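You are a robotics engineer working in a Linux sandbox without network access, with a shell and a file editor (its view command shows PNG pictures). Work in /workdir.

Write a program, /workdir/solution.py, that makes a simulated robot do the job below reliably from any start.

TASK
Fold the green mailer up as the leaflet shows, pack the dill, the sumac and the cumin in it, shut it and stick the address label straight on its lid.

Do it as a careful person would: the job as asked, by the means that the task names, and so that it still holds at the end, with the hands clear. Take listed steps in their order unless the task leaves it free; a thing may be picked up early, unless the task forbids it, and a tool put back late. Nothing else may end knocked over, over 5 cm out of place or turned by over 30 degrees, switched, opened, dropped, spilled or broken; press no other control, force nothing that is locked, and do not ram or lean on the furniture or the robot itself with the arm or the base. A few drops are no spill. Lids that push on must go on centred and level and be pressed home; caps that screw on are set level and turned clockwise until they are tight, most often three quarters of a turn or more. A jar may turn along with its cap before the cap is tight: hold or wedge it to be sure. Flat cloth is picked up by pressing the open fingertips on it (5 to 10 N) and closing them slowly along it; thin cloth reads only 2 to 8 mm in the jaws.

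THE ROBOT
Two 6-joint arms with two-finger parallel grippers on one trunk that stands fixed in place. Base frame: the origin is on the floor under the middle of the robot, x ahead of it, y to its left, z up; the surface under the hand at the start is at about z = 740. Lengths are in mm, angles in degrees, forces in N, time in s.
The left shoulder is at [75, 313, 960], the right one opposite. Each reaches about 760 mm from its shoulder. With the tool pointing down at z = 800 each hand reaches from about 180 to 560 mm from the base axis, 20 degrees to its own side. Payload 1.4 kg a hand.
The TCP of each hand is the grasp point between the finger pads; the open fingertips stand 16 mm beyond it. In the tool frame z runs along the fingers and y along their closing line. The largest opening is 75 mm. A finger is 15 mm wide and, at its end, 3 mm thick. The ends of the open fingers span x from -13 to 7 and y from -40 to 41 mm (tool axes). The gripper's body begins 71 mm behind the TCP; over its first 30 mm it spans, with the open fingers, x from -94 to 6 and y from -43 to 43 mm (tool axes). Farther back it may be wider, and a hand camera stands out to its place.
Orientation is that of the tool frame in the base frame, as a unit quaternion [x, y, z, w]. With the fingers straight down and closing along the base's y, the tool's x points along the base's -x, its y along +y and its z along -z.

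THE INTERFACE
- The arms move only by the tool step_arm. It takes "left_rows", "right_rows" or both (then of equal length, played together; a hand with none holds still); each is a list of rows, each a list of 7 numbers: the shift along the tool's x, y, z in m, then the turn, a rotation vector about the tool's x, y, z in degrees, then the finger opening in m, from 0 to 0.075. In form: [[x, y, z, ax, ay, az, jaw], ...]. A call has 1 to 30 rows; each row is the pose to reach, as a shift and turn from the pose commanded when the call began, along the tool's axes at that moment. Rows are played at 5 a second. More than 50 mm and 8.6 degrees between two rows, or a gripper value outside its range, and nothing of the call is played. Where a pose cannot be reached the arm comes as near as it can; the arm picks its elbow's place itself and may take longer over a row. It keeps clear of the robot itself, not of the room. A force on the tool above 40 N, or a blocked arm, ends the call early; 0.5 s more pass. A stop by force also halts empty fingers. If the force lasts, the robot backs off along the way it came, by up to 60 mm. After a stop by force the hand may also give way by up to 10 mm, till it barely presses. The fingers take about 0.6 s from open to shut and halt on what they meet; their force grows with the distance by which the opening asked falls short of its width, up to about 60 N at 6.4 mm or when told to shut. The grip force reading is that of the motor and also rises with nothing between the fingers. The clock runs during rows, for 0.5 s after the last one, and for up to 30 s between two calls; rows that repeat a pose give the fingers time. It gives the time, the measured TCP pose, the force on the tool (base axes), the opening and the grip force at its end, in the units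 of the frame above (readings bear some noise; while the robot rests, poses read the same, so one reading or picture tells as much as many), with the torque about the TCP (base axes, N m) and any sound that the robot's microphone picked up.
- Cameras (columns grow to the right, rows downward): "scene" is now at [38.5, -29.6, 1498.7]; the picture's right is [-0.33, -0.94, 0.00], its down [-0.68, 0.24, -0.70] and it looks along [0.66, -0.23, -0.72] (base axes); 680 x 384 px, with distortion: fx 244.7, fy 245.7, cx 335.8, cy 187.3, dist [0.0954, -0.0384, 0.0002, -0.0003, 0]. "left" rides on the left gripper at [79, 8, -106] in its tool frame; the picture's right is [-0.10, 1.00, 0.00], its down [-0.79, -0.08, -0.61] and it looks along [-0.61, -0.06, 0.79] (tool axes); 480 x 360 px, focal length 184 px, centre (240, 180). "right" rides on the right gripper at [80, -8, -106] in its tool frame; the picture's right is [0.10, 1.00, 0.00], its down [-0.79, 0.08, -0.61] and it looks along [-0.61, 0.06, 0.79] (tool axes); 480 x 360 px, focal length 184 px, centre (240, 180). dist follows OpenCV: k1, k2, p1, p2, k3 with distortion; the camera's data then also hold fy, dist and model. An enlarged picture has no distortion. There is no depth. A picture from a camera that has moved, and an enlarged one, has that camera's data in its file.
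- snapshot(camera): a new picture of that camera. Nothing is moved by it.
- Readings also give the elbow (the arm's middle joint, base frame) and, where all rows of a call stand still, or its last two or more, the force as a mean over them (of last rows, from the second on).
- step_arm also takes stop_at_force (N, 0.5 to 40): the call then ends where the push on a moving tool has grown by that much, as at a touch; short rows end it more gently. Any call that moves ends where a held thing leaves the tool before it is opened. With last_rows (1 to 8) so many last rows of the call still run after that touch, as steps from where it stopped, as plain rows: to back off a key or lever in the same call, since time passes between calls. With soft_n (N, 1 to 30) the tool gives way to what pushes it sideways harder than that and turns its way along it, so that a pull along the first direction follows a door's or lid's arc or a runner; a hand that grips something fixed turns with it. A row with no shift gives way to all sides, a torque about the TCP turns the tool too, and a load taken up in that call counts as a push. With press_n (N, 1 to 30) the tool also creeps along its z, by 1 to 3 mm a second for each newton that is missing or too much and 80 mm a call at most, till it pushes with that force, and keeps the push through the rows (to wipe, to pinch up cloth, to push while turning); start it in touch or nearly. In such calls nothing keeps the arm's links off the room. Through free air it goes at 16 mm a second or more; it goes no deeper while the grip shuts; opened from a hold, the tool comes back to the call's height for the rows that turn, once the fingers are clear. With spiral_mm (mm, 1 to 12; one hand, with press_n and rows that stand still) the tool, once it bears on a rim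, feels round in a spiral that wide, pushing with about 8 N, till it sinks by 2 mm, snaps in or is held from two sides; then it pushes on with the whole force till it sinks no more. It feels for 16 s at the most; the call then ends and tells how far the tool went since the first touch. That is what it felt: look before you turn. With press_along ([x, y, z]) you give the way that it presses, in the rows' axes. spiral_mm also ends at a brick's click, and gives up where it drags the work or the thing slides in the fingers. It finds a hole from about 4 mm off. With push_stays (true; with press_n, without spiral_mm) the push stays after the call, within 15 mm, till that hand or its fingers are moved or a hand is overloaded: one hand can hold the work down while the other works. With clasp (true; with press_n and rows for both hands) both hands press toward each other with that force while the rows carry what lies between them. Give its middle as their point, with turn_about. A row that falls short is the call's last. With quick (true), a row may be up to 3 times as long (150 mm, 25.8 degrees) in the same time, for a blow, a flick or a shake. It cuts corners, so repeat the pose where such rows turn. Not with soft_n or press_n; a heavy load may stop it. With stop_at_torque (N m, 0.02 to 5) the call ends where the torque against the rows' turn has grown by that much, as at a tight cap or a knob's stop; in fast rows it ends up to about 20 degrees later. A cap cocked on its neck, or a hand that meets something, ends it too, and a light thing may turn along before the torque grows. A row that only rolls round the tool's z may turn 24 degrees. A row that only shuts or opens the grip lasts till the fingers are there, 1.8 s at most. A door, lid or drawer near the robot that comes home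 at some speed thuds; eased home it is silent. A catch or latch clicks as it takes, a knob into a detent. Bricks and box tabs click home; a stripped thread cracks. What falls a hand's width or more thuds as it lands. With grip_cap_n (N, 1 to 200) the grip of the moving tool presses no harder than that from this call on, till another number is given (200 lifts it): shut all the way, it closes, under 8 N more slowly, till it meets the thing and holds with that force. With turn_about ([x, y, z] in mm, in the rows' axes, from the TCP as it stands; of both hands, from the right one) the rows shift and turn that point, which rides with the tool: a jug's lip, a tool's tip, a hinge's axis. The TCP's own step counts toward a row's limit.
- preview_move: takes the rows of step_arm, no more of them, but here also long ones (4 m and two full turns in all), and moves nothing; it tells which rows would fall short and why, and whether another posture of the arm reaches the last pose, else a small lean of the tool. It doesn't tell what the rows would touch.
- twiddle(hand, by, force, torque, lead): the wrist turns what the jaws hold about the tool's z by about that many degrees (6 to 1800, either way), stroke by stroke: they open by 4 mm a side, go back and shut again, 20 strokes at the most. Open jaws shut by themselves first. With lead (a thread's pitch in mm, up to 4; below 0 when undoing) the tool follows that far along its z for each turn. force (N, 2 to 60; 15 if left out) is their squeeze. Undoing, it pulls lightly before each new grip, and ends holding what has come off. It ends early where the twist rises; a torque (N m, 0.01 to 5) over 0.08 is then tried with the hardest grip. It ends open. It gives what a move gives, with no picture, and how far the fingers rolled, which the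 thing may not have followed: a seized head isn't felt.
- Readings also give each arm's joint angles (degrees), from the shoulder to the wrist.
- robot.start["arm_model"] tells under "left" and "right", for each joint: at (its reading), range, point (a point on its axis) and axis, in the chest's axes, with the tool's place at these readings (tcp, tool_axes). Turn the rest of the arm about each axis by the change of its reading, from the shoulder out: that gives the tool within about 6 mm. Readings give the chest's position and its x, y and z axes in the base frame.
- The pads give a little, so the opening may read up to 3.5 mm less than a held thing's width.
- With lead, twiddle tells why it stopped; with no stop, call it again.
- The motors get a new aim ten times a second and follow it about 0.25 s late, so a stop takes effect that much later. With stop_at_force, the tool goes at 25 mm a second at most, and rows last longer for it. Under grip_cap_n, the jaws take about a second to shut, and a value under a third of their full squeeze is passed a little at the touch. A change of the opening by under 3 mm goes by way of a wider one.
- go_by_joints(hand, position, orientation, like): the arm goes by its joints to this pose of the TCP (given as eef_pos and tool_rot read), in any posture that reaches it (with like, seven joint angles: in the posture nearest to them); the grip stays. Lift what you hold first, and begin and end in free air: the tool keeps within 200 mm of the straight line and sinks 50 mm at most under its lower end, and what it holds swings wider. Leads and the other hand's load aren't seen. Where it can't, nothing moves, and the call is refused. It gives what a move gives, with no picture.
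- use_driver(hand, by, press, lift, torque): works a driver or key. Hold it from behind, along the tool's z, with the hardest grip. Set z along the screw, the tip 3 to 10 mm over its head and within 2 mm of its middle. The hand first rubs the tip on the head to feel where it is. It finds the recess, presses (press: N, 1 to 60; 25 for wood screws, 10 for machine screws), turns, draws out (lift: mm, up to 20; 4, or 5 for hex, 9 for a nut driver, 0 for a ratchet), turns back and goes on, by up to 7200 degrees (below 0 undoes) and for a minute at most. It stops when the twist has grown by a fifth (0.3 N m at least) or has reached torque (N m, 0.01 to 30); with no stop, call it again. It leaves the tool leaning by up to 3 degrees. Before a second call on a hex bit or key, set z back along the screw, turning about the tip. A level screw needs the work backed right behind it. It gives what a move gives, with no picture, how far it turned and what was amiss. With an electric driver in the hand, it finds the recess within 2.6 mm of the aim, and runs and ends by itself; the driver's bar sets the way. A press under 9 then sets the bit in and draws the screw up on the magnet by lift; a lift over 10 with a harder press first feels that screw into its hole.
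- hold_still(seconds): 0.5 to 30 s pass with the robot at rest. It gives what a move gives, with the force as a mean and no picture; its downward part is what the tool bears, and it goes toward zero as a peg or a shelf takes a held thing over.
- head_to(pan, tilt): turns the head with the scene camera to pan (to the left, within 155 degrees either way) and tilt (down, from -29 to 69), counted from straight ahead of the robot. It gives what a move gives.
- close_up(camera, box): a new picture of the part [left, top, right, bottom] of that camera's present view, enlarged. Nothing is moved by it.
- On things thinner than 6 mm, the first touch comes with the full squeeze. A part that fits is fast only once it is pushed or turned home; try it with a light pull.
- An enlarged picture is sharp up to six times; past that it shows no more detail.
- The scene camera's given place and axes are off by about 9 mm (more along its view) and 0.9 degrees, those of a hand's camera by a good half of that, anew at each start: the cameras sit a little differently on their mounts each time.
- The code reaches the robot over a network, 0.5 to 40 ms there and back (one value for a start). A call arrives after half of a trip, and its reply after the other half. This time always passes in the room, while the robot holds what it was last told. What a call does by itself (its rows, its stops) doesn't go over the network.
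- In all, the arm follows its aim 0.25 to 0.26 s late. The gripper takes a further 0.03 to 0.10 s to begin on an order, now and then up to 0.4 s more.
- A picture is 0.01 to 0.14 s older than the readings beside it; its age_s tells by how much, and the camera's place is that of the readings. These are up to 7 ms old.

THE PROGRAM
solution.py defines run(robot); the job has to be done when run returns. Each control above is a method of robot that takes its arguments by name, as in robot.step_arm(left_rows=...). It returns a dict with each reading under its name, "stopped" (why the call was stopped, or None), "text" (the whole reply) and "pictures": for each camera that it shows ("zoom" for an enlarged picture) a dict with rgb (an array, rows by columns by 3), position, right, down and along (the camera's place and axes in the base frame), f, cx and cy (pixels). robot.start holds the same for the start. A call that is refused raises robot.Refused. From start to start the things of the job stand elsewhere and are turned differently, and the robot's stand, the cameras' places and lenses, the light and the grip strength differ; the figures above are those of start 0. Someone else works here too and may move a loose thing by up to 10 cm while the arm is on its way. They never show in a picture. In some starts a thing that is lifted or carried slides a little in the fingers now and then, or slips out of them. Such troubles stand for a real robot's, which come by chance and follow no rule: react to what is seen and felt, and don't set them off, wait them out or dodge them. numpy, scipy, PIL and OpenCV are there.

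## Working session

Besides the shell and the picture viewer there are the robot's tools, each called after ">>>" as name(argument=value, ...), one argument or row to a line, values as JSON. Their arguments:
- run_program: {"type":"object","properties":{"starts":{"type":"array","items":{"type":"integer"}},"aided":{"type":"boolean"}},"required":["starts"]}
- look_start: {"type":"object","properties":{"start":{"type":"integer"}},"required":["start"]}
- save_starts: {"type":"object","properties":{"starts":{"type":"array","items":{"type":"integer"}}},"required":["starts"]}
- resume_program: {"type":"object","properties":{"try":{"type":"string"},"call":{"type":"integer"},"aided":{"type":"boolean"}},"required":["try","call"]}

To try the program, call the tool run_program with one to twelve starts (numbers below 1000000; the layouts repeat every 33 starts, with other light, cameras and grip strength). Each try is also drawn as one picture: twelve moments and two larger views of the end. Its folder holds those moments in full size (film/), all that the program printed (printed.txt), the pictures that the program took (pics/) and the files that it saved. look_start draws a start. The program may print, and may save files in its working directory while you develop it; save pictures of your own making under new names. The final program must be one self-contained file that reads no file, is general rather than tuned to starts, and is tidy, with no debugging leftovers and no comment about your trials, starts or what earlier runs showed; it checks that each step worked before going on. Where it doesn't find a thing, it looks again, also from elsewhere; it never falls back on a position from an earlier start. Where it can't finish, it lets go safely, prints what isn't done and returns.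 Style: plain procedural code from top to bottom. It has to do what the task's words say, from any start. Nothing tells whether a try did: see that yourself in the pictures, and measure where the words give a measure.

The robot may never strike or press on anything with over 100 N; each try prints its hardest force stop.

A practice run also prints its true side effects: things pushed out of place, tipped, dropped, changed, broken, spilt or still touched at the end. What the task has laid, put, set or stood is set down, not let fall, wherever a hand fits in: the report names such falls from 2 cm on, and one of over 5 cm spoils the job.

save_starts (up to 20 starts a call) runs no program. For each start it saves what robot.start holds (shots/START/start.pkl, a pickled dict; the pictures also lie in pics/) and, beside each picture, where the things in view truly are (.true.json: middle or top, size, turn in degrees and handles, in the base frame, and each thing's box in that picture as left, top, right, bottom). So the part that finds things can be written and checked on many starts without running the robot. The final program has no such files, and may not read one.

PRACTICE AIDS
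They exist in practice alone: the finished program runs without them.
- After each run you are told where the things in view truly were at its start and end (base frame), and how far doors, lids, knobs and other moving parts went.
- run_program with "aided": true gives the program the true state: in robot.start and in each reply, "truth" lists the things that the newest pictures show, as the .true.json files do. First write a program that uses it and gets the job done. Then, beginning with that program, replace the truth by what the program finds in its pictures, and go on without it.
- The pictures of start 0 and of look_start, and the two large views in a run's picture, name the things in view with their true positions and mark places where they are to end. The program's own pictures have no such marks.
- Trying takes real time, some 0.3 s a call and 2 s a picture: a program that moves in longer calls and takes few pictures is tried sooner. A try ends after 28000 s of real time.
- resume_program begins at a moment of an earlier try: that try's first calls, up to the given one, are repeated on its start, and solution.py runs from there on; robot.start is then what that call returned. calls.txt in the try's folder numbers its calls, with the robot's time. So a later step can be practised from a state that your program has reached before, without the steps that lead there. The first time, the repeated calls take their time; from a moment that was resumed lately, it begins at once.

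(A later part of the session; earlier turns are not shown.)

>>> run_program(
  starts=[79,95,73,66,75,81,70,72,76,96,67,91],
  aided=true,
)

```text
start 79: the program ran to its end; ended at 1070 s after 706 calls; force stops 0; side effects: none; picture: runs/064_start79/film.png
truly, at the start (base frame, mm): green mailer middle [477.0, -70.0, 741.0], turned -75.0 degrees; dill middle [552.0, 459.0, 759.0], turned -123.0 degrees; green mailer inside top [481.0, -69.0, 743.0], turned -75.0 degrees; sumac middle [623.0, 413.0, 759.0], turned -123.0 degrees; cumin middle [694.0, 366.0, 759.0], turned -123.0 degrees; address label middle [605.0, -382.0, 815.0], turned -55.0 degrees; green mailer right front ear middle [437.0, -195.0, 741.0], turned to -0.0 degrees (shut 90.0, open 0.0); green mailer right inner wall middle [524.0, -243.0, 741.0], turned to 0.0 degrees (shut 90.0, open 0.0); green mailer right wall top middle [516.0, -215.0, 741.0], turned to -0.0 degrees (shut 90.0, open 0.0); green mailer right outer wall middle [508.0, -186.0, 741.0], turned to -0.0 degrees (shut 90.0, open 0.0); label feeder middle [644.0, -354.0, 777.0], turned -55.0 degrees; white parcel board middle [623.0, 413.0, 744.0], turned -123.0 degrees; green mailer front wall middle [407.0, -89.0, 741.0], turned to 0.0 degrees (shut 90.0, open 0.0)
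truly, at the end (base frame, mm): green mailer middle [455.0, 40.0, 741.0], turned -73.0 degrees; cumin middle [441.0, 94.0, 754.0], turned 156.0 degrees; address label middle [463.0, 20.0, 794.0], turned -73.0 degrees; green mailer left wall top middle [429.0, 126.0, 795.0], turned to 81.7 degrees (shut 90.0, open 0.0)
truly, parts that move: green mailer right front ear turns from 90 (shut) to 0 (open) degrees: -0 at the start, -1.5 to 167.2 on the way, 89.4 at the end; green mailer right inner wall turns from 90 (shut) to 0 (open) degrees: 0 at the start, 0 to 109.7 on the way, 96.2 at the end; green mailer right wall top turns from 90 (shut) to 0 (open) degrees: -0 at the start, -0.6 to 98.8 on the way, 83 at the end; green mailer right outer wall turns from 90 (shut) to 0 (open) degrees: -0 at the start, -0.1 to 90.3 on the way, 89.5 at the end; green mailer front wall turns from 90 (shut) to 0 (open) degrees: 0 at the start, 0 to 135.1 on the way, 88.8 at the end; green mailer left outer wall turns from 90 (shut) to 0 (open) degrees: -0 at the start, -0.1 to 90.5 on the way, 89.5 at the end; green mailer left front ear turns from 90 (shut) to 0 (open) degrees: -0 at the start, -1.5 to 163.8 on the way, 89.4 at the end; green mailer left wall top turns from 90 (shut) to 0 (open) degrees: -0 at the start, -0 to 98.5 on the way, 81.7 at the end
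Trouble in left_ears: a pose is out of the left arm's reach.
Trouble in pack: the cumin is not where it was seen.
Trouble in pack: a pose is out of the left arm's reach.
Trouble in pack: a pose is out of the left arm's reach.
Trouble in pack: a pose is out of the left arm's reach.
Trouble in pack: a pose is out of the left arm's reach.
Trouble in pack: a pose is out of the left arm's reach.
Trouble in pack: a pose is out of the left arm's reach.
Trouble in shut: the lid crease stands at only 67 degrees.
The mailer is folded, packed, shut and labelled.

start 95: the program ran to its end; ended at 792 s after 553 calls; force stops 0; side effects: none; picture: runs/064_start95/film.png
truly, at the start (base frame, mm): green mailer middle [489.0, -115.0, 741.0], turned -79.0 degrees; dill middle [466.0, 304.0, 759.0], turned -129.0 degrees; green mailer inside top [493.0, -115.0, 743.0], turned -79.0 degrees; sumac middle [532.0, 251.0, 759.0], turned -129.0 degrees; cumin middle [599.0, 198.0, 759.0], turned -129.0 degrees; address label middle [617.0, -434.0, 815.0], turned -53.0 degrees; green mailer right front ear middle [441.0, -237.0, 741.0], turned to -0.0 degrees (shut 90.0, open 0.0); white parcel board middle [532.0, 251.0, 744.0], turned -129.0 degrees; green mailer right inner wall middle [525.0, -291.0, 741.0], turned to 0.0 degrees (shut 90.0, open 0.0); green mailer right wall top middle [519.0, -262.0, 741.0], turned to -0.0 degrees (shut 90.0, open 0.0); green mailer right outer wall middle [513.0, -233.0, 741.0], turned to -0.0 degrees (shut 90.0, open 0.0); green mailer front wall middle [418.0, -130.0, 741.0], turned to 0.0 degrees (shut 90.0, open 0.0)
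truly, at the end (base frame, mm): green mailer middle [452.0, -10.0, 741.0], turned -74.0 degrees; green mailer inside top [456.0, -9.0, 743.0], turned -74.0 degrees; cumin middle [443.0, 38.0, 754.0], turned -161.0 degrees; address label middle [461.0, -33.0, 794.0], turned -75.0 degrees; white parcel board middle [532.0, 251.0, 744.0], turned -129.0 degrees
truly, parts that move: green mailer right front ear turns from 90 (shut) to 0 (open) degrees: -0 at the start, -2.3 to 166.6 on the way, 89.4 at the end; green mailer right inner wall turns from 90 (shut) to 0 (open) degrees: 0 at the start, 0 to 100 on the way, 95.5 at the end; green mailer right wall top turns from 90 (shut) to 0 (open) degrees: -0 at the start, -0.7 to 99 on the way, 83.7 at the end; green mailer right outer wall turns from 90 (shut) to 0 (open) degrees: -0 at the start, -0.1 to 90.3 on the way, 89.5 at the end; green mailer front wall turns from 90 (shut) to 0 (open) degrees: 0 at the start, 0 to 135.6 on the way, 88.7 at the end; green mailer left outer wall turns from 90 (shut) to 0 (open) degrees: -0 at the start, -0.1 to 90.5 on the way, 89.5 at the end; green mailer left wall top turns from 90 (shut) to 0 (open) degrees: -0 at the start, -0 to 98.5 on the way, 82 at the end; green mailer left inner wall turns from 90 (shut) to 0 (open) degrees: -0 at the start, -0 to 108.4 on the way, 97.2 at the end
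The mailer is folded, packed, shut and labelled.

start 73: the program ran to its end; ended at 841 s after 586 calls; force stops 1, the hardest at 47 N; side effects: none; picture: runs/064_start73/film.png
truly, at the start (base frame, mm): green mailer middle [402.0, -9.0, 741.0], turned -94.0 degrees; dill middle [488.0, 413.0, 759.0], turned 138.0 degrees; green mailer inside top [406.0, -10.0, 743.0], turned -94.0 degrees; sumac middle [431.0, 349.0, 759.0], turned 138.0 degrees; cumin middle [375.0, 286.0, 759.0], turned 138.0 degrees; address label middle [459.0, -262.0, 815.0], turned -124.0 degrees; green mailer left inner wall middle [416.0, 169.0, 741.0], turned to -0.0 degrees (shut 90.0, open 0.0); green mailer left front ear middle [339.0, 106.0, 741.0], turned to -0.0 degrees (shut 90.0, open 0.0); green mailer left wall top middle [413.0, 140.0, 741.0], turned to -0.0 degrees (shut 90.0, open 0.0); white parcel board middle [431.0, 349.0, 744.0], turned 138.0 degrees; green mailer left outer wall middle [411.0, 110.0, 741.0], turned to -0.0 degrees (shut 90.0, open 0.0); label feeder middle [499.0, -289.0, 777.0], turned -124.0 degrees; green mailer left back ear middle [481.0, 94.0, 741.0], turned to 0.0 degrees (shut 90.0, open 0.0); green mailer right inner wall middle [388.0, -188.0, 741.0], turned to 0.0 degrees (shut 90.0, open 0.0); green mailer front wall middle [329.0, -4.0, 741.0], turned to 0.0 degrees (shut 90.0, open 0.0); green mailer right wall top middle [390.0, -159.0, 741.0], turned to -0.0 degrees (shut 90.0, open 0.0)
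truly, at the end (base frame, mm): green mailer middle [393.0, 10.0, 741.0], turned -90.0 degrees; dill middle [399.0, -40.0, 754.0], turned 65.0 degrees; sumac middle [399.0, 8.0, 754.0], turned 71.0 degrees; cumin middle [396.0, 55.0, 754.0], turned 81.0 degrees; address label middle [396.0, -10.0, 794.0], turned -89.0 degrees; white parcel board middle [431.0, 349.0, 744.0], turned 138.0 degrees; label feeder middle [499.0, -289.0, 777.0], turned -124.0 degrees; green mailer left wall top middle [392.0, 100.0, 795.0], turned to 85.3 degrees (shut 90.0, open 0.0); green mailer left front ear middle [365.0, 100.0, 767.0], turned to 89.4 degrees (shut 90.0, open 0.0); green mailer left outer wall middle [392.0, 104.0, 768.0], turned to 89.5 degrees (shut 90.0, open 0.0)
truly, parts that move: green mailer left inner wall turns from 90 (shut) to 0 (open) degrees: -0 at the start, -0 to 108.3 on the way, 93.9 at the end; green mailer left front ear turns from 90 (shut) to 0 (open) degrees: -0 at the start, -3.8 to 167.4 on the way, 89.4 at the end; green mailer left wall top turns from 90 (shut) to 0 (open) degrees: -0 at the start, -0 to 88.7 on the way, 85.3 at the end; green mailer left outer wall turns from 90 (shut) to 0 (open) degrees: -0 at the start, -0 to 90.4 on the way, 89.5 at the end; green mailer left back ear turns from 90 (shut) to 0 (open) degrees: 0 at the start, -1.1 to 154.5 on the way, 89.4 at the end; green mailer right inner wall turns from 90 (shut) to 0 (open) degrees: 0 at the start, 0 to 108.9 on the way, 91 at the end; green mailer front wall turns from 90 (shut) to 0 (open) degrees: 0 at the start, -1.6 to 136.4 on the way, 88.8 at the end; green mailer right wall top turns from 90 (shut) to 0 (open) degrees: -0 at the start, -0.7 to 89.4 on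 the way, 88.2 at the end
Trouble in right_ears: stopped in row 19 (right hand): the force on the tool passed its limit at 47 N (the readings are from after the stop); the commanded pose is now the measured one.
The mailer is folded, packed, shut and labelled.

start 66: the program ran to its end; ended at 854 s after 603 calls; force stops 0; side effects: none; picture: runs/064_start66/film.png
truly, at the start (base frame, mm): green mailer middle [472.0, -2.0, 741.0], turned -79.0 degrees; dill middle [614.0, 224.0, 759.0], turned 27.0 degrees; green mailer inside top [476.0, -1.0, 743.0], turned -79.0 degrees; sumac middle [575.0, 300.0, 759.0], turned 27.0 degrees; cumin middle [537.0, 376.0, 759.0], turned 27.0 degrees; address label middle [453.0, -445.0, 815.0], turned -58.0 degrees; green mailer right front ear middle [422.0, -123.0, 741.0], turned to -0.0 degrees (shut 90.0, open 0.0); green mailer front wall middle [401.0, -15.0, 741.0], turned to 0.0 degrees (shut 90.0, open 0.0); green mailer right outer wall middle [494.0, -120.0, 741.0], turned to -0.0 degrees (shut 90.0, open 0.0); green mailer right wall top middle [500.0, -149.0, 741.0], turned to -0.0 degrees (shut 90.0, open 0.0); green mailer left front ear middle [381.0, 93.0, 741.0], turned to -0.0 degrees (shut 90.0, open 0.0); green mailer right inner wall middle [505.0, -177.0, 741.0], turned to 0.0 degrees (shut 90.0, open 0.0); green mailer left outer wall middle [450.0, 116.0, 741.0], turned to -0.0 degrees (shut 90.0, open 0.0); green mailer right back ear middle [563.0, -96.0, 741.0], turned to 0.0 degrees (shut 90.0, open 0.0); green mailer back wall middle [544.0, 12.0, 741.0], turned to -0.0 degrees (shut 90.0, open 0.0); green mailer left wall top middle [444.0, 146.0, 741.0], turned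 to -0.0 degrees (shut 90.0, open 0.0)
truly, at the end (base frame, mm): green mailer middle [437.0, 20.0, 741.0], turned -73.0 degrees; cumin middle [428.0, 69.0, 754.0], turned -27.0 degrees; address label middle [442.0, 0.0, 794.0], turned -73.0 degrees; label feeder middle [494.0, -419.0, 777.0], turned -58.0 degrees; green mailer left wall top middle [411.0, 107.0, 795.0], turned to 81.5 degrees (shut 90.0, open 0.0)
truly, parts that move: green mailer right front ear turns from 90 (shut) to 0 (open) degrees: -0 at the start, -1.7 to 160.7 on the way, 89.4 at the end; green mailer front wall turns from 90 (shut) to 0 (open) degrees: 0 at the start, 0 to 135.2 on the way, 88.8 at the end; green mailer right outer wall turns from 90 (shut) to 0 (open) degrees: -0 at the start, -0.1 to 90.3 on the way, 89.5 at the end; green mailer right wall top turns from 90 (shut) to 0 (open) degrees: -0 at the start, -0.7 to 98.9 on the way, 82.9 at the end; green mailer left front ear turns from 90 (shut) to 0 (open) degrees: -0 at the start, -1.7 to 167.5 on the way, 89.4 at the end; green mailer right inner wall turns from 90 (shut) to 0 (open) degrees: 0 at the start, 0 to 106.1 on the way, 96.3 at the end; green mailer left outer wall turns from 90 (shut) to 0 (open) degrees: -0 at the start, -0.1 to 90.5 on the way, 89.5 at the end; green mailer right back ear turns from 90 (shut) to 0 (open) degrees: 0 at the start, -3.9 to 161 on the way, 89.4 at the end
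Trouble in shut: the lid crease stands at only 65 degrees.
The mailer is folded, packed, shut and labelled.

start 75: the program ran to its end; ended at 614 s after 390 calls; force stops 0; side effects: none; picture: runs/064_start75/film.png
truly, at the start (base frame, mm): green mailer middle [484.0, -56.0, 741.0], turned -73.0 degrees; dill middle [530.0, 229.0, 759.0], turned -35.0 degrees; green mailer inside top [488.0, -54.0, 743.0], turned -73.0 degrees; sumac middle [579.0, 298.0, 759.0], turned -35.0 degrees; cumin middle [627.0, 368.0, 759.0], turned -35.0 degrees; address label middle [537.0, -377.0, 815.0], turned -69.0 degrees; label feeder middle [581.0, -360.0, 777.0], turned -69.0 degrees; green mailer right front ear middle [449.0, -182.0, 741.0], turned to -0.0 degrees (shut 90.0, open 0.0); green mailer right inner wall middle [538.0, -226.0, 741.0], turned to 0.0 degrees (shut 90.0, open 0.0); white parcel board middle [579.0, 298.0, 744.0], turned -35.0 degrees; green mailer right wall top middle [529.0, -199.0, 741.0], turned to -0.0 degrees (shut 90.0, open 0.0)
truly, at the end (base frame, mm): green mailer middle [418.0, -69.0, 741.0], turned -102.0 degrees; dill middle [417.0, -116.0, 754.0], turned -98.0 degrees; green mailer inside top [422.0, -70.0, 743.0], turned -102.0 degrees; sumac middle [428.0, -66.0, 754.0], turned -107.0 degrees; cumin middle [438.0, -15.0, 754.0], turned -129.0 degrees; address label middle [537.0, -377.0, 815.0], turned -69.0 degrees; green mailer right lid wing middle [451.0, -180.0, 839.0], turned to 0.0 degrees (shut 90.0, open 0.0); green mailer right wall top middle [399.0, -158.0, 795.0], turned to 81.4 degrees (shut 90.0, open 0.0); green mailer right outer wall middle [398.0, -161.0, 768.0], turned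 to 89.5 degrees (shut 90.0, open 0.0); green mailer right inner wall middle [399.0, -154.0, 770.0], turned to 97.8 degrees (shut 90.0, open 0.0); label feeder middle [581.0, -360.0, 777.0], turned -69.0 degrees; white parcel board middle [579.0, 298.0, 744.0], turned -35.0 degrees
truly, parts that move: green mailer right front ear turns from 90 (shut) to 0 (open) degrees: -0 at the start, -1.2 to 166 on the way, 89.3 at the end; green mailer right inner wall turns from 90 (shut) to 0 (open) degrees: 0 at the start, 0 to 103.4 on the way, 97.8 at the end; green mailer right wall top turns from 90 (shut) to 0 (open) degrees: -0 at the start, -0.7 to 93.8 on the way, 81.4 at the end; green mailer left outer wall turns from 90 (shut) to 0 (open) degrees: -0 at the start, -0.1 to 90.4 on the way, 89.5 at the end; green mailer left front ear turns from 90 (shut) to 0 (open) degrees: -0 at the start, -1.2 to 162.5 on the way, 89.3 at the end; green mailer front wall turns from 90 (shut) to 0 (open) degrees: 0 at the start, 0 to 134.9 on the way, 87.5 at the end; green mailer left wall top turns from 90 (shut) to 0 (open) degrees: -0 at the start, -0 to 94.5 on the way, 80.7 at the end; green mailer left back ear turns from 90 (shut) to 0 (open) degrees: 0 at the start, -1.1 to 142.5 on the way, 89.3 at the end
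Trouble in fold_tuck: the left hand missed the card.
Trouble in fold_tuck: the left hand missed the card.
Trouble in fold_tuck: the left hand missed the card.
Trouble in fold_tuck: the left hand missed the card.
Not done: bending the tuck flap, bending the right wing, bending the left wing, lowering the lid, shutting the lid, putting the label on, pressing the label down.

start 81: the program ran to its end; ended at 837 s after 570 calls; force stops 0; side effects: none; picture: runs/064_start81/film.png
truly, at the start (base frame, mm): green mailer middle [482.0, 13.0, 741.0], turned -87.0 degrees; dill middle [698.0, 319.0, 759.0], turned 91.0 degrees; green mailer inside top [486.0, 13.0, 743.0], turned -87.0 degrees; sumac middle [613.0, 318.0, 759.0], turned 91.0 degrees; cumin middle [528.0, 317.0, 759.0], turned 91.0 degrees; address label middle [556.0, -420.0, 815.0], turned -63.0 degrees; green mailer right front ear middle [417.0, -101.0, 741.0], turned to -0.0 degrees (shut 90.0, open 0.0); green mailer front wall middle [410.0, 9.0, 741.0], turned to 0.0 degrees (shut 90.0, open 0.0); green mailer right outer wall middle [489.0, -107.0, 741.0], turned to -0.0 degrees (shut 90.0, open 0.0); green mailer right wall top middle [490.0, -137.0, 741.0], turned to -0.0 degrees (shut 90.0, open 0.0); green mailer right inner wall middle [492.0, -166.0, 741.0], turned to 0.0 degrees (shut 90.0, open 0.0); green mailer left front ear middle [405.0, 119.0, 741.0], turned to -0.0 degrees (shut 90.0, open 0.0); green mailer right back ear middle [559.0, -93.0, 741.0], turned to 0.0 degrees (shut 90.0, open 0.0); green mailer back wall middle [555.0, 17.0, 741.0], turned to -0.0 degrees (shut 90.0, open 0.0); green mailer left outer wall middle [476.0, 133.0, 741.0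], turned to -0.0 degrees (shut 90.0, open 0.0); green mailer left wall top middle [475.0, 162.0, 741.0], turned to -0.0 degrees (shut 90.0, open 0.0)
truly, at the end (base frame, mm): green mailer middle [461.0, 30.0, 741.0], turned -74.0 degrees; cumin middle [453.0, 82.0, 754.0], turned 45.0 degrees; address label middle [467.0, 10.0, 794.0], turned -75.0 degrees; label feeder middle [598.0, -398.0, 777.0], turned -63.0 degrees; green mailer left wall top middle [436.0, 117.0, 795.0], turned to 82.0 degrees (shut 90.0, open 0.0)
truly, parts that move: green mailer right front ear turns from 90 (shut) to 0 (open) degrees: -0 at the start, -2 to 165.6 on the way, 89.4 at the end; green mailer front wall turns from 90 (shut) to 0 (open) degrees: 0 at the start, 0 to 135.3 on the way, 87.7 at the end; green mailer right outer wall turns from 90 (shut) to 0 (open) degrees: -0 at the start, -0.1 to 90.4 on the way, 89.5 at the end; green mailer right wall top turns from 90 (shut) to 0 (open) degrees: -0 at the start, -0.7 to 99 on the way, 83.4 at the end; green mailer right inner wall turns from 90 (shut) to 0 (open) degrees: 0 at the start, 0 to 106.3 on the way, 95.7 at the end; green mailer left front ear turns from 90 (shut) to 0 (open) degrees: -0 at the start, -2 to 167.4 on the way, 89.4 at the end; green mailer right back ear turns from 90 (shut) to 0 (open) degrees: 0 at the start, -4 to 159.3 on the way, 89.4 at the end; green mailer back wall turns from 90 (shut) to 0 (open) degrees: -0 at the start, -0.1 to 94 on the way, 91.4 at the end
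The mailer is folded, packed, shut and labelled.

start 70: the program ran to its end; ended at 423 s after 263 calls; force stops 0; side effects: none; picture: runs/064_start70/film.png
truly, at the start (base frame, mm): green mailer middle [406.0, -51.0, 741.0], turned -122.0 degrees; dill middle [711.0, 281.0, 759.0], turned 89.0 degrees; green mailer inside top [410.0, -53.0, 743.0], turned -122.0 degrees; sumac middle [626.0, 283.0, 759.0], turned 89.0 degrees; cumin middle [541.0, 285.0, 759.0], turned 89.0 degrees; address label middle [399.0, -415.0, 815.0], turned -78.0 degrees; green mailer right front ear middle [287.0, -106.0, 741.0], turned to -0.0 degrees (shut 90.0, open 0.0); green mailer right outer wall middle [342.0, -152.0, 741.0], turned to -0.0 degrees (shut 90.0, open 0.0); green mailer right wall top middle [327.0, -177.0, 741.0], turned to -0.0 degrees (shut 90.0, open 0.0); green mailer right inner wall middle [311.0, -202.0, 741.0], turned to 0.0 degrees (shut 90.0, open 0.0); green mailer right back ear middle [408.0, -182.0, 741.0], turned to 0.0 degrees (shut 90.0, open 0.0); green mailer front wall middle [345.0, -12.0, 741.0], turned to 0.0 degrees (shut 90.0, open 0.0); green mailer back wall middle [468.0, -89.0, 741.0], turned to -0.0 degrees (shut 90.0, open 0.0); green mailer right lid wing middle [475.0, -213.0, 741.0], turned to 0.0 degrees (shut 90.0, open 0.0); green mailer lid middle [529.0, -127.0, 741.0], turned to -0.0 degrees (shut 90.0, open 0.0); green mailer left front ear middle [404.0, 80.0, 741.0], turned to -0.0 degrees (shut 90.0, open 0.0)
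truly, at the end (base frame, mm): green mailer middle [411.0, -63.0, 741.0], turned -84.0 degrees; dill middle [711.0, 281.0, 759.0], turned 89.0 degrees; green mailer inside top [415.0, -63.0, 743.0], turned -84.0 degrees; sumac middle [626.0, 283.0, 759.0], turned 89.0 degrees; cumin middle [541.0, 285.0, 759.0], turned 89.0 degrees; address label middle [399.0, -415.0, 815.0], turned -78.0 degrees; label feeder middle [446.0, -405.0, 777.0], turned -78.0 degrees; green mailer right inner wall middle [431.0, -241.0, 743.0], turned to 1.1 degrees (shut 90.0, open 0.0); green mailer right wall top middle [428.0, -212.0, 742.0], turned to 0.9 degrees (shut 90.0, open 0.0); green mailer right front ear middle [389.0, -156.0, 770.0], turned to 92.1 degrees (shut 90.0, open 0.0); green mailer right outer wall middle [425.0, -183.0, 742.0], turned to 0.3 degrees (shut 90.0, open 0.0); green mailer left inner wall middle [392.0, 108.0, 773.0], turned to 1.0 degrees (shut 90.0, open 0.0); green mailer right lid wing middle [488.0, -156.0, 838.0], turned to 0.0 degrees (shut 90.0, open 0.0); green mailer right back ear middle [453.0, -149.0, 770.0], turned to 91.4 degrees (shut 90.0, open 0.0)
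truly, parts that move: green mailer right front ear turns from 90 (shut) to 0 (open) degrees: -0 at the start, -3.9 to 167.2 on the way, 92.1 at the end; green mailer right outer wall turns from 90 (shut) to 0 (open) degrees: -0 at the start, -0.1 to 1.8 on the way, 0.3 at the end; green mailer right wall top turns from 90 (shut) to 0 (open) degrees: -0 at the start, -0.8 to 1 on the way, 0.9 at the end; green mailer right inner wall turns from 90 (shut) to 0 (open) degrees: 0 at the start, 0 to 1.1 on the way, 1.1 at the end; green mailer right back ear turns from 90 (shut) to 0 (open) degrees: 0 at the start, -3.8 to 160.1 on the way, 91.4 at the end; green mailer front wall turns from 90 (shut) to 0 (open) degrees: 0 at the start, -1.7 to 136.5 on the way, 78.7 at the end; green mailer back wall turns from 90 (shut) to 0 (open) degrees: -0 at the start, -0 to 86.9 on the way, 78.4 at the end; green mailer right lid wing turns from 90 (shut) to 0 (open) degrees: 0 at the start, 0 to 0 on the way, 0 at the end
Trouble in left_side: the right hand missed the card.
Trouble in left_side: the mailer was not found.
Trouble in left_side: the mailer was not found.
Not done: rolling the left side in, rolling the right side in, packing the tins, bending the tuck flap, bending the right wing, bending the left wing, lowering the lid, shutting the lid, putting the label on, pressing the label down.

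start 72: the program ran to its end; ended at 859 s after 606 calls; force stops 0; side effects: none; picture: runs/064_start72/film.png
truly, at the start (base frame, mm): green mailer middle [372.0, 67.0, 741.0], turned -97.0 degrees; dill middle [363.0, 353.0, 759.0], turned -73.0 degrees; green mailer inside top [376.0, 67.0, 743.0], turned -97.0 degrees; sumac middle [444.0, 378.0, 759.0], turned -73.0 degrees; cumin middle [525.0, 403.0, 759.0], turned -73.0 degrees; address label middle [371.0, -300.0, 815.0], turned -117.0 degrees; label feeder middle [414.0, -322.0, 777.0], turned -117.0 degrees; green mailer right inner wall middle [351.0, -110.0, 741.0], turned to 0.0 degrees (shut 90.0, open 0.0); white parcel board middle [444.0, 378.0, 744.0], turned -73.0 degrees; green mailer right wall top middle [355.0, -81.0, 741.0], turned to -0.0 degrees (shut 90.0, open 0.0); green mailer right outer wall middle [358.0, -52.0, 741.0], turned to -0.0 degrees (shut 90.0, open 0.0); green mailer right front ear middle [288.0, -33.0, 741.0], turned to -0.0 degrees (shut 90.0, open 0.0); green mailer right back ear middle [430.0, -50.0, 741.0], turned to 0.0 degrees (shut 90.0, open 0.0); green mailer left inner wall middle [393.0, 245.0, 741.0], turned to -0.0 degrees (shut 90.0, open 0.0); green mailer right lid wing middle [504.0, -50.0, 741.0], turned to 0.0 degrees (shut 90.0, open 0.0); green mailer left wall top middle [390.0, 216.0, 741.0], turned to -0.0 degrees (shut 90.0, open 0.0)
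truly, at the end (base frame, mm): green mailer middle [384.0, 21.0, 741.0], turned -87.0 degrees; cumin middle [388.0, 73.0, 754.0], turned -141.0 degrees; address label middle [388.0, 2.0, 794.0], turned -86.0 degrees; label feeder middle [414.0, -322.0, 777.0], turned -117.0 degrees; white parcel board middle [444.0, 378.0, 744.0], turned -73.0 degrees; green mailer left wall top middle [379.0, 111.0, 795.0], turned to 83.7 degrees (shut 90.0, open 0.0); green mailer left front ear middle [352.0, 110.0, 767.0], turned to 89.4 degrees (shut 90.0, open 0.0); green mailer left outer wall middle [379.0, 115.0, 768.0], turned to 89.5 degrees (shut 90.0, open 0.0); green mailer left inner wall middle [379.0, 107.0, 770.0], turned to 95.5 degrees (shut 90.0, open 0.0); green mailer left lid wing middle [381.0, 104.0, 773.0], turned to 88.8 degrees (shut 90.0, open 0.0)
truly, parts that move: green mailer right inner wall turns from 90 (shut) to 0 (open) degrees: 0 at the start, 0 to 102.6 on the way, 97.6 at the end; green mailer right wall top turns from 90 (shut) to 0 (open) degrees: -0 at the start, -0.7 to 99.1 on the way, 81.5 at the end; green mailer right outer wall turns from 90 (shut) to 0 (open) degrees: -0 at the start, -0.1 to 90.4 on the way, 89.5 at the end; green mailer right front ear turns from 90 (shut) to 0 (open) degrees: -0 at the start, -2.7 to 167.1 on the way, 89.4 at the end; green mailer right back ear turns from 90 (shut) to 0 (open) degrees: 0 at the start, -3.8 to 159 on the way, 89.4 at the end; green mailer left inner wall turns from 90 (shut) to 0 (open) degrees: -0 at the start, -0 to 103.5 on the way, 95.5 at the end; green mailer right lid wing turns from 90 (shut) to 0 (open) degrees: 0 at the start, 0 to 149.8 on the way, 88.8 at the end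; green mailer left wall top turns from 90 (shut) to 0 (open) degrees: -0 at the start, -0 to 99 on the way, 83.7 at the end
Trouble in pack: the dill is not where it was seen.
Trouble in shut: the lid crease stands at only 63 degrees.
The mailer is folded, packed, shut and labelled.

start 76: the program ran to its end; ended at 937 s after 635 calls; force stops 0; side effects: none; picture: runs/064_start76/film.png
truly, at the start (base frame, mm): green mailer middle [415.0, 108.0, 741.0], turned -115.0 degrees; dill middle [508.0, 541.0, 759.0], turned -169.0 degrees; green mailer inside top [419.0, 106.0, 743.0], turned -115.0 degrees; sumac middle [525.0, 457.0, 759.0], turned -169.0 degrees; cumin middle [542.0, 374.0, 759.0], turned -169.0 degrees; address label middle [494.0, -193.0, 815.0], turned -95.0 degrees; label feeder middle [542.0, -197.0, 777.0], turned -95.0 degrees; green mailer right inner wall middle [339.0, -54.0, 741.0], turned to 0.0 degrees (shut 90.0, open 0.0); green mailer right wall top middle [352.0, -28.0, 741.0], turned to -0.0 degrees (shut 90.0, open 0.0); white parcel board middle [525.0, 457.0, 744.0], turned -169.0 degrees; green mailer right back ear middle [433.0, -22.0, 741.0], turned to 0.0 degrees (shut 90.0, open 0.0); green mailer right outer wall middle [364.0, -1.0, 741.0], turned to -0.0 degrees (shut 90.0, open 0.0); green mailer right lid wing middle [503.0, -45.0, 741.0], turned to 0.0 degrees (shut 90.0, open 0.0)
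truly, at the end (base frame, mm): green mailer middle [385.0, 15.0, 741.0], turned -87.0 degrees; cumin middle [386.0, 65.0, 754.0], turned 126.0 degrees; address label middle [392.0, -10.0, 794.0], turned -87.0 degrees; white parcel board middle [525.0, 456.0, 744.0], turned -169.0 degrees; green mailer left wall top middle [380.0, 105.0, 795.0], turned to 82.6 degrees (shut 90.0, open 0.0); green mailer left front ear middle [353.0, 103.0, 767.0], turned to 89.4 degrees (shut 90.0, open 0.0); green mailer left outer wall middle [380.0, 108.0, 768.0], turned to 89.5 degrees (shut 90.0, open 0.0); green mailer left inner wall middle [380.0, 101.0, 770.0], turned to 96.6 degrees (shut 90.0, open 0.0); green mailer left lid wing middle [382.0, 97.0, 773.0], turned to 88.8 degrees (shut 90.0, open 0.0)
truly, parts that move: green mailer right inner wall turns from 90 (shut) to 0 (open) degrees: 0 at the start, 0 to 101.4 on the way, 97.6 at the end; green mailer right wall top turns from 90 (shut) to 0 (open) degrees: -0 at the start, -0.8 to 97.8 on the way, 81.5 at the end; green mailer right back ear turns from 90 (shut) to 0 (open) degrees: 0 at the start, -3.8 to 161.3 on the way, 89.4 at the end; green mailer right outer wall turns from 90 (shut) to 0 (open) degrees: -0 at the start, -0.1 to 89.9 on the way, 89.5 at the end; green mailer right lid wing turns from 90 (shut) to 0 (open) degrees: 0 at the start, 0 to 147.8 on the way, 88.8 at the end; green mailer left front ear turns from 90 (shut) to 0 (open) degrees: -0 at the start, -2.5 to 158.7 on the way, 89.4 at the end; green mailer left inner wall turns from 90 (shut) to 0 (open) degrees: -0 at the start, -0 to 108.1 on the way, 96.6 at the end; green mailer left wall top turns from 90 (shut) to 0 (open) degrees: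 -0 at the start, -0 to 97.4 on the way, 82.6 at the end
Trouble in right_wing: the right wing crease stands at only 19 degrees.
Trouble in shut: the lid crease stands at only 65 degrees.
The mailer is folded, packed, shut and labelled.

start 96: the program ran to its end; ended at 894 s after 618 calls; force stops 0; side effects: none; picture: runs/064_start96/film.png
truly, at the start (base frame, mm): green mailer middle [367.0, 7.0, 741.0], turned -97.0 degrees; dill middle [466.0, 280.0, 759.0], turned -10.0 degrees; green mailer inside top [371.0, 6.0, 743.0], turned -97.0 degrees; sumac middle [481.0, 363.0, 759.0], turned -10.0 degrees; cumin middle [496.0, 447.0, 759.0], turned -10.0 degrees; address label middle [342.0, -341.0, 815.0], turned -59.0 degrees; label feeder middle [383.0, -316.0, 777.0], turned -59.0 degrees; green mailer right inner wall middle [345.0, -171.0, 741.0], turned to 0.0 degrees (shut 90.0, open 0.0); green mailer right wall top middle [349.0, -142.0, 741.0], turned to -0.0 degrees (shut 90.0, open 0.0); green mailer right outer wall middle [352.0, -112.0, 741.0], turned to -0.0 degrees (shut 90.0, open 0.0); green mailer right front ear middle [282.0, -94.0, 741.0], turned to -0.0 degrees (shut 90.0, open 0.0); white parcel board middle [481.0, 363.0, 744.0], turned -10.0 degrees; green mailer right back ear middle [424.0, -111.0, 741.0], turned to 0.0 degrees (shut 90.0, open 0.0); green mailer right lid wing middle [498.0, -111.0, 741.0], turned to 0.0 degrees (shut 90.0, open 0.0); green mailer left inner wall middle [388.0, 184.0, 741.0], turned to -0.0 degrees (shut 90.0, open 0.0)
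truly, at the end (base frame, mm): green mailer middle [410.0, 16.0, 741.0], turned -74.0 degrees; cumin middle [401.0, 66.0, 754.0], turned -71.0 degrees; address label middle [414.0, -4.0, 794.0], turned -74.0 degrees; label feeder middle [383.0, -316.0, 777.0], turned -59.0 degrees; white parcel board middle [482.0, 365.0, 744.0], turned -10.0 degrees; green mailer left wall top middle [385.0, 103.0, 795.0], turned to 81.6 degrees (shut 90.0, open 0.0); green mailer left outer wall middle [384.0, 106.0, 768.0], turned to 89.5 degrees (shut 90.0, open 0.0); green mailer left inner wall middle [386.0, 99.0, 770.0], turned to 97.5 degrees (shut 90.0, open 0.0); green mailer left lid wing middle [388.0, 96.0, 773.0], turned to 88.8 degrees (shut 90.0, open 0.0)
truly, parts that move: green mailer right inner wall turns from 90 (shut) to 0 (open) degrees: 0 at the start, 0 to 108.8 on the way, 97.9 at the end; green mailer right wall top turns from 90 (shut) to 0 (open) degrees: -0 at the start, -0.7 to 98.7 on the way, 81.3 at the end; green mailer right outer wall turns from 90 (shut) to 0 (open) degrees: -0 at the start, -0.1 to 90.4 on the way, 89.5 at the end; green mailer right front ear turns from 90 (shut) to 0 (open) degrees: -0 at the start, -3.4 to 162.8 on the way, 89.4 at the end; green mailer right back ear turns from 90 (shut) to 0 (open) degrees: 0 at the start, -3.6 to 153.4 on the way, 89.4 at the end; green mailer right lid wing turns from 90 (shut) to 0 (open) degrees: 0 at the start, 0 to 149.3 on the way, 88.8 at the end; green mailer left inner wall turns from 90 (shut) to 0 (open) degrees: -0 at the start, -0 to 109 on the way, 97.5 at the end; green mailer left wall top turns from 90 (shut) to 0 (open) degrees: -0 at the start, -0 to 98.5 on the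 way, 81.6 at the end
Trouble in pack: the dill is not where it was seen.
Trouble in shut: the lid crease stands at only 63 degrees.
The mailer is folded, packed, shut and labelled.

start 67: the program ran to its end; ended at 855 s after 604 calls; force stops 0; side effects: none; picture: runs/064_start67/film.png
truly, at the start (base frame, mm): green mailer middle [415.0, 1.0, 741.0], turned -64.0 degrees; dill middle [474.0, 314.0, 759.0], turned 12.0 degrees; green mailer inside top [419.0, 3.0, 743.0], turned -64.0 degrees; sumac middle [457.0, 398.0, 759.0], turned 12.0 degrees; cumin middle [440.0, 481.0, 759.0], turned 12.0 degrees; address label middle [472.0, -302.0, 815.0], turned -126.0 degrees; label feeder middle [510.0, -330.0, 777.0], turned -126.0 degrees; green mailer right front ear middle [398.0, -129.0, 741.0], turned to -0.0 degrees (shut 90.0, open 0.0); white parcel board middle [457.0, 398.0, 744.0], turned 12.0 degrees; green mailer right inner wall middle [493.0, -160.0, 741.0], turned to 0.0 degrees (shut 90.0, open 0.0); green mailer right wall top middle [480.0, -134.0, 741.0], turned to -0.0 degrees (shut 90.0, open 0.0); green mailer right outer wall middle [467.0, -107.0, 741.0], turned to -0.0 degrees (shut 90.0, open 0.0); green mailer front wall middle [350.0, -31.0, 741.0], turned to 0.0 degrees (shut 90.0, open 0.0)
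truly, at the end (base frame, mm): green mailer middle [384.0, 11.0, 741.0], turned -87.0 degrees; cumin middle [388.0, 57.0, 754.0], turned -70.0 degrees; address label middle [385.0, -4.0, 794.0], turned -86.0 degrees; white parcel board middle [457.0, 398.0, 744.0], turned 12.0 degrees; label feeder middle [510.0, -330.0, 777.0], turned -126.0 degrees; green mailer left wall top middle [380.0, 101.0, 795.0], turned to 81.0 degrees (shut 90.0, open 0.0); green mailer left front ear middle [352.0, 99.0, 767.0], turned to 89.4 degrees (shut 90.0, open 0.0); green mailer left outer wall middle [379.0, 104.0, 768.0], turned to 89.5 degrees (shut 90.0, open 0.0)
truly, parts that move: green mailer right front ear turns from 90 (shut) to 0 (open) degrees: -0 at the start, -3.3 to 161.7 on the way, 89.4 at the end; green mailer right inner wall turns from 90 (shut) to 0 (open) degrees: 0 at the start, 0 to 99.6 on the way, 97.8 at the end; green mailer right wall top turns from 90 (shut) to 0 (open) degrees: -0 at the start, -0.6 to 99 on the way, 81.3 at the end; green mailer right outer wall turns from 90 (shut) to 0 (open) degrees: -0 at the start, -0.1 to 90.4 on the way, 89.5 at the end; green mailer front wall turns from 90 (shut) to 0 (open) degrees: 0 at the start, -1.6 to 136.2 on the way, 87.5 at the end; green mailer left inner wall turns from 90 (shut) to 0 (open) degrees: -0 at the start, -0 to 109.3 on the way, 98.2 at the end; green mailer left wall top turns from 90 (shut) to 0 (open) degrees: -0 at the start, -0 to 98.1 on the way, 81 at the end; green mailer left outer wall turns from 90 (shut) to 0 (open) degrees: -0 at the start, -0.1 to 90.5 on the way, 89.5 at the end
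Trouble in shut: the lid crease stands at only 63 degrees.
The mailer is folded, packed, shut and labelled.

start 91: the program ran to its end; ended at 862 s after 612 calls; force stops 0; side effects: none; picture: runs/064_start91/film.png
truly, at the start (base frame, mm): green mailer middle [454.0, 94.0, 741.0], turned -86.0 degrees; dill middle [505.0, 513.0, 759.0], turned -143.0 degrees; green mailer inside top [458.0, 94.0, 743.0], turned -86.0 degrees; sumac middle [556.0, 445.0, 759.0], turned -143.0 degrees; cumin middle [608.0, 378.0, 759.0], turned -143.0 degrees; address label middle [525.0, -287.0, 815.0], turned -60.0 degrees; green mailer right front ear middle [392.0, -21.0, 741.0], turned to -0.0 degrees (shut 90.0, open 0.0); green mailer front wall middle [382.0, 88.0, 741.0], turned to 0.0 degrees (shut 90.0, open 0.0); green mailer right outer wall middle [464.0, -26.0, 741.0], turned to -0.0 degrees (shut 90.0, open 0.0); green mailer right wall top middle [466.0, -55.0, 741.0], turned to -0.0 degrees (shut 90.0, open 0.0); green mailer right inner wall middle [468.0, -84.0, 741.0], turned to 0.0 degrees (shut 90.0, open 0.0); green mailer left front ear middle [375.0, 198.0, 741.0], turned to -0.0 degrees (shut 90.0, open 0.0); green mailer right back ear middle [534.0, -10.0, 741.0], turned to 0.0 degrees (shut 90.0, open 0.0); green mailer back wall middle [527.0, 100.0, 741.0], turned to -0.0 degrees (shut 90.0, open 0.0); green mailer left outer wall middle [445.0, 214.0, 741.0], turned to -0.0 degrees (shut 90.0, open 0.0); green mailer left wall top middle [443.0, 243.0, 741.0], turned to -0.0 degrees (shut 90.0, open 0.0)
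truly, at the end (base frame, mm): green mailer middle [398.0, 10.0, 741.0], turned -86.0 degrees; cumin middle [400.0, 63.0, 754.0], turned 153.0 degrees; address label middle [404.0, -13.0, 794.0], turned -86.0 degrees; white parcel board middle [556.0, 445.0, 744.0], turned -143.0 degrees; label feeder middle [567.0, -263.0, 777.0], turned -60.0 degrees; green mailer left wall top middle [392.0, 100.0, 795.0], turned to 81.4 degrees (shut 90.0, open 0.0); green mailer left front ear middle [365.0, 98.0, 767.0], turned to 89.4 degrees (shut 90.0, open 0.0); green mailer left outer wall middle [392.0, 104.0, 768.0], turned to 89.5 degrees (shut 90.0, open 0.0)
truly, parts that move: green mailer right front ear turns from 90 (shut) to 0 (open) degrees: -0 at the start, -6.1 to 163.4 on the way, 89.4 at the end; green mailer front wall turns from 90 (shut) to 0 (open) degrees: 0 at the start, 0 to 137.6 on the way, 88.8 at the end; green mailer right outer wall turns from 90 (shut) to 0 (open) degrees: -0 at the start, -0.1 to 90.3 on the way, 89.5 at the end; green mailer right wall top turns from 90 (shut) to 0 (open) degrees: -0 at the start, -0.7 to 98.8 on the way, 82.1 at the end; green mailer right inner wall turns from 90 (shut) to 0 (open) degrees: 0 at the start, 0 to 108.5 on the way, 97.1 at the end; green mailer left front ear turns from 90 (shut) to 0 (open) degrees: -0 at the start, -6.1 to 164.4 on the way, 89.4 at the end; green mailer right back ear turns from 90 (shut) to 0 (open) degrees: 0 at the start, -4.2 to 158.5 on the way, 89.4 at the end; green mailer back wall turns from 90 (shut) to 0 (open) degrees: -0 at the start, -0.1 to 96 on the way, 91.4 at the end
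Trouble in pack: the sumac is not where it was seen.
Trouble in shut: the lid crease stands at only 63 degrees.
The mailer is folded, packed, shut and labelled.
```

```bash
cd /workdir; ls runs | tail -30; wc -l src/*.py; cat dev/st.py
```

```text
062_start0
062_start13
062_start2
062_start20
062_start22
062_start24
062_start27
062_start29
063_start33
063_start35
063_start36
063_start40
063_start45
063_start46
063_start51
063_start53
063_start60
063_start62
064_start66
064_start67
064_start70
064_start72
064_start73
064_start75
064_start76
064_start79
064_start81
064_start91
064_start95
064_start96
   197 src/aids.py
   334 src/p1_arm.py
   313 src/p2_see.py
   288 src/p3_box.py
   116 src/p3_things.py
    98 src/p4_ready.py
   528 src/p5_fold.py
   339 src/p6_pack.py
   167 src/p7_label.py
    70 src/p8_run.py
  2450 total
"""st.py run stage[..stage] [starts] : log of those stages"""
import re,sys,glob
run=sys.argv[1]; a,_,b=sys.argv[2].partition('..'); b=b or a; W=int(__import__('os').environ.get('W',200))
for d in sorted(glob.glob('/workdir/runs/%s_*'%run)):
    if len(sys.argv)>3 and d.split('start')[1] not in sys.argv[3:]: continue
    s=open(d+'/log.txt').read()
    parts=re.split(r'=== MARK (\w+) (\d+) t\d+\n',s); names=parts[1::3]; bodies=parts[0::3]; calls=['0']+parts[2::3]
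    src=open(d+'/solution.py').read(); order=re.findall(r'\w+',src[src.rindex('dev_run(robot, [')+15:].split(']')[0])
    if a=='last': i=j=len(bodies)-1
    elif a not in order or order.index(a)>=len(bodies): continue
    else: i,j=order.index(a),order.index(b) if b in order else 99
    t=''.join(bodies[i:j+1]); t=re.sub(r'\n {4,}',' | ',t); t=re.sub(r' +',' ',t).replace('[ ','[').replace(' ]',']'); t=re.sub(r'(\d)\.(?=[ \]])',r'\1',t)
    t=re.sub(r'op2\.\d g5\d|\| off\[[-0-9 ]*\]| t\d+(?= )','',t).replace('  ',' ')
    print('##',d.split('_')[-1],order[i] if i<len(order) else 'end','from',calls[i]); print('\n'.join(l[:W] for l in t.strip().split('\n')))
```

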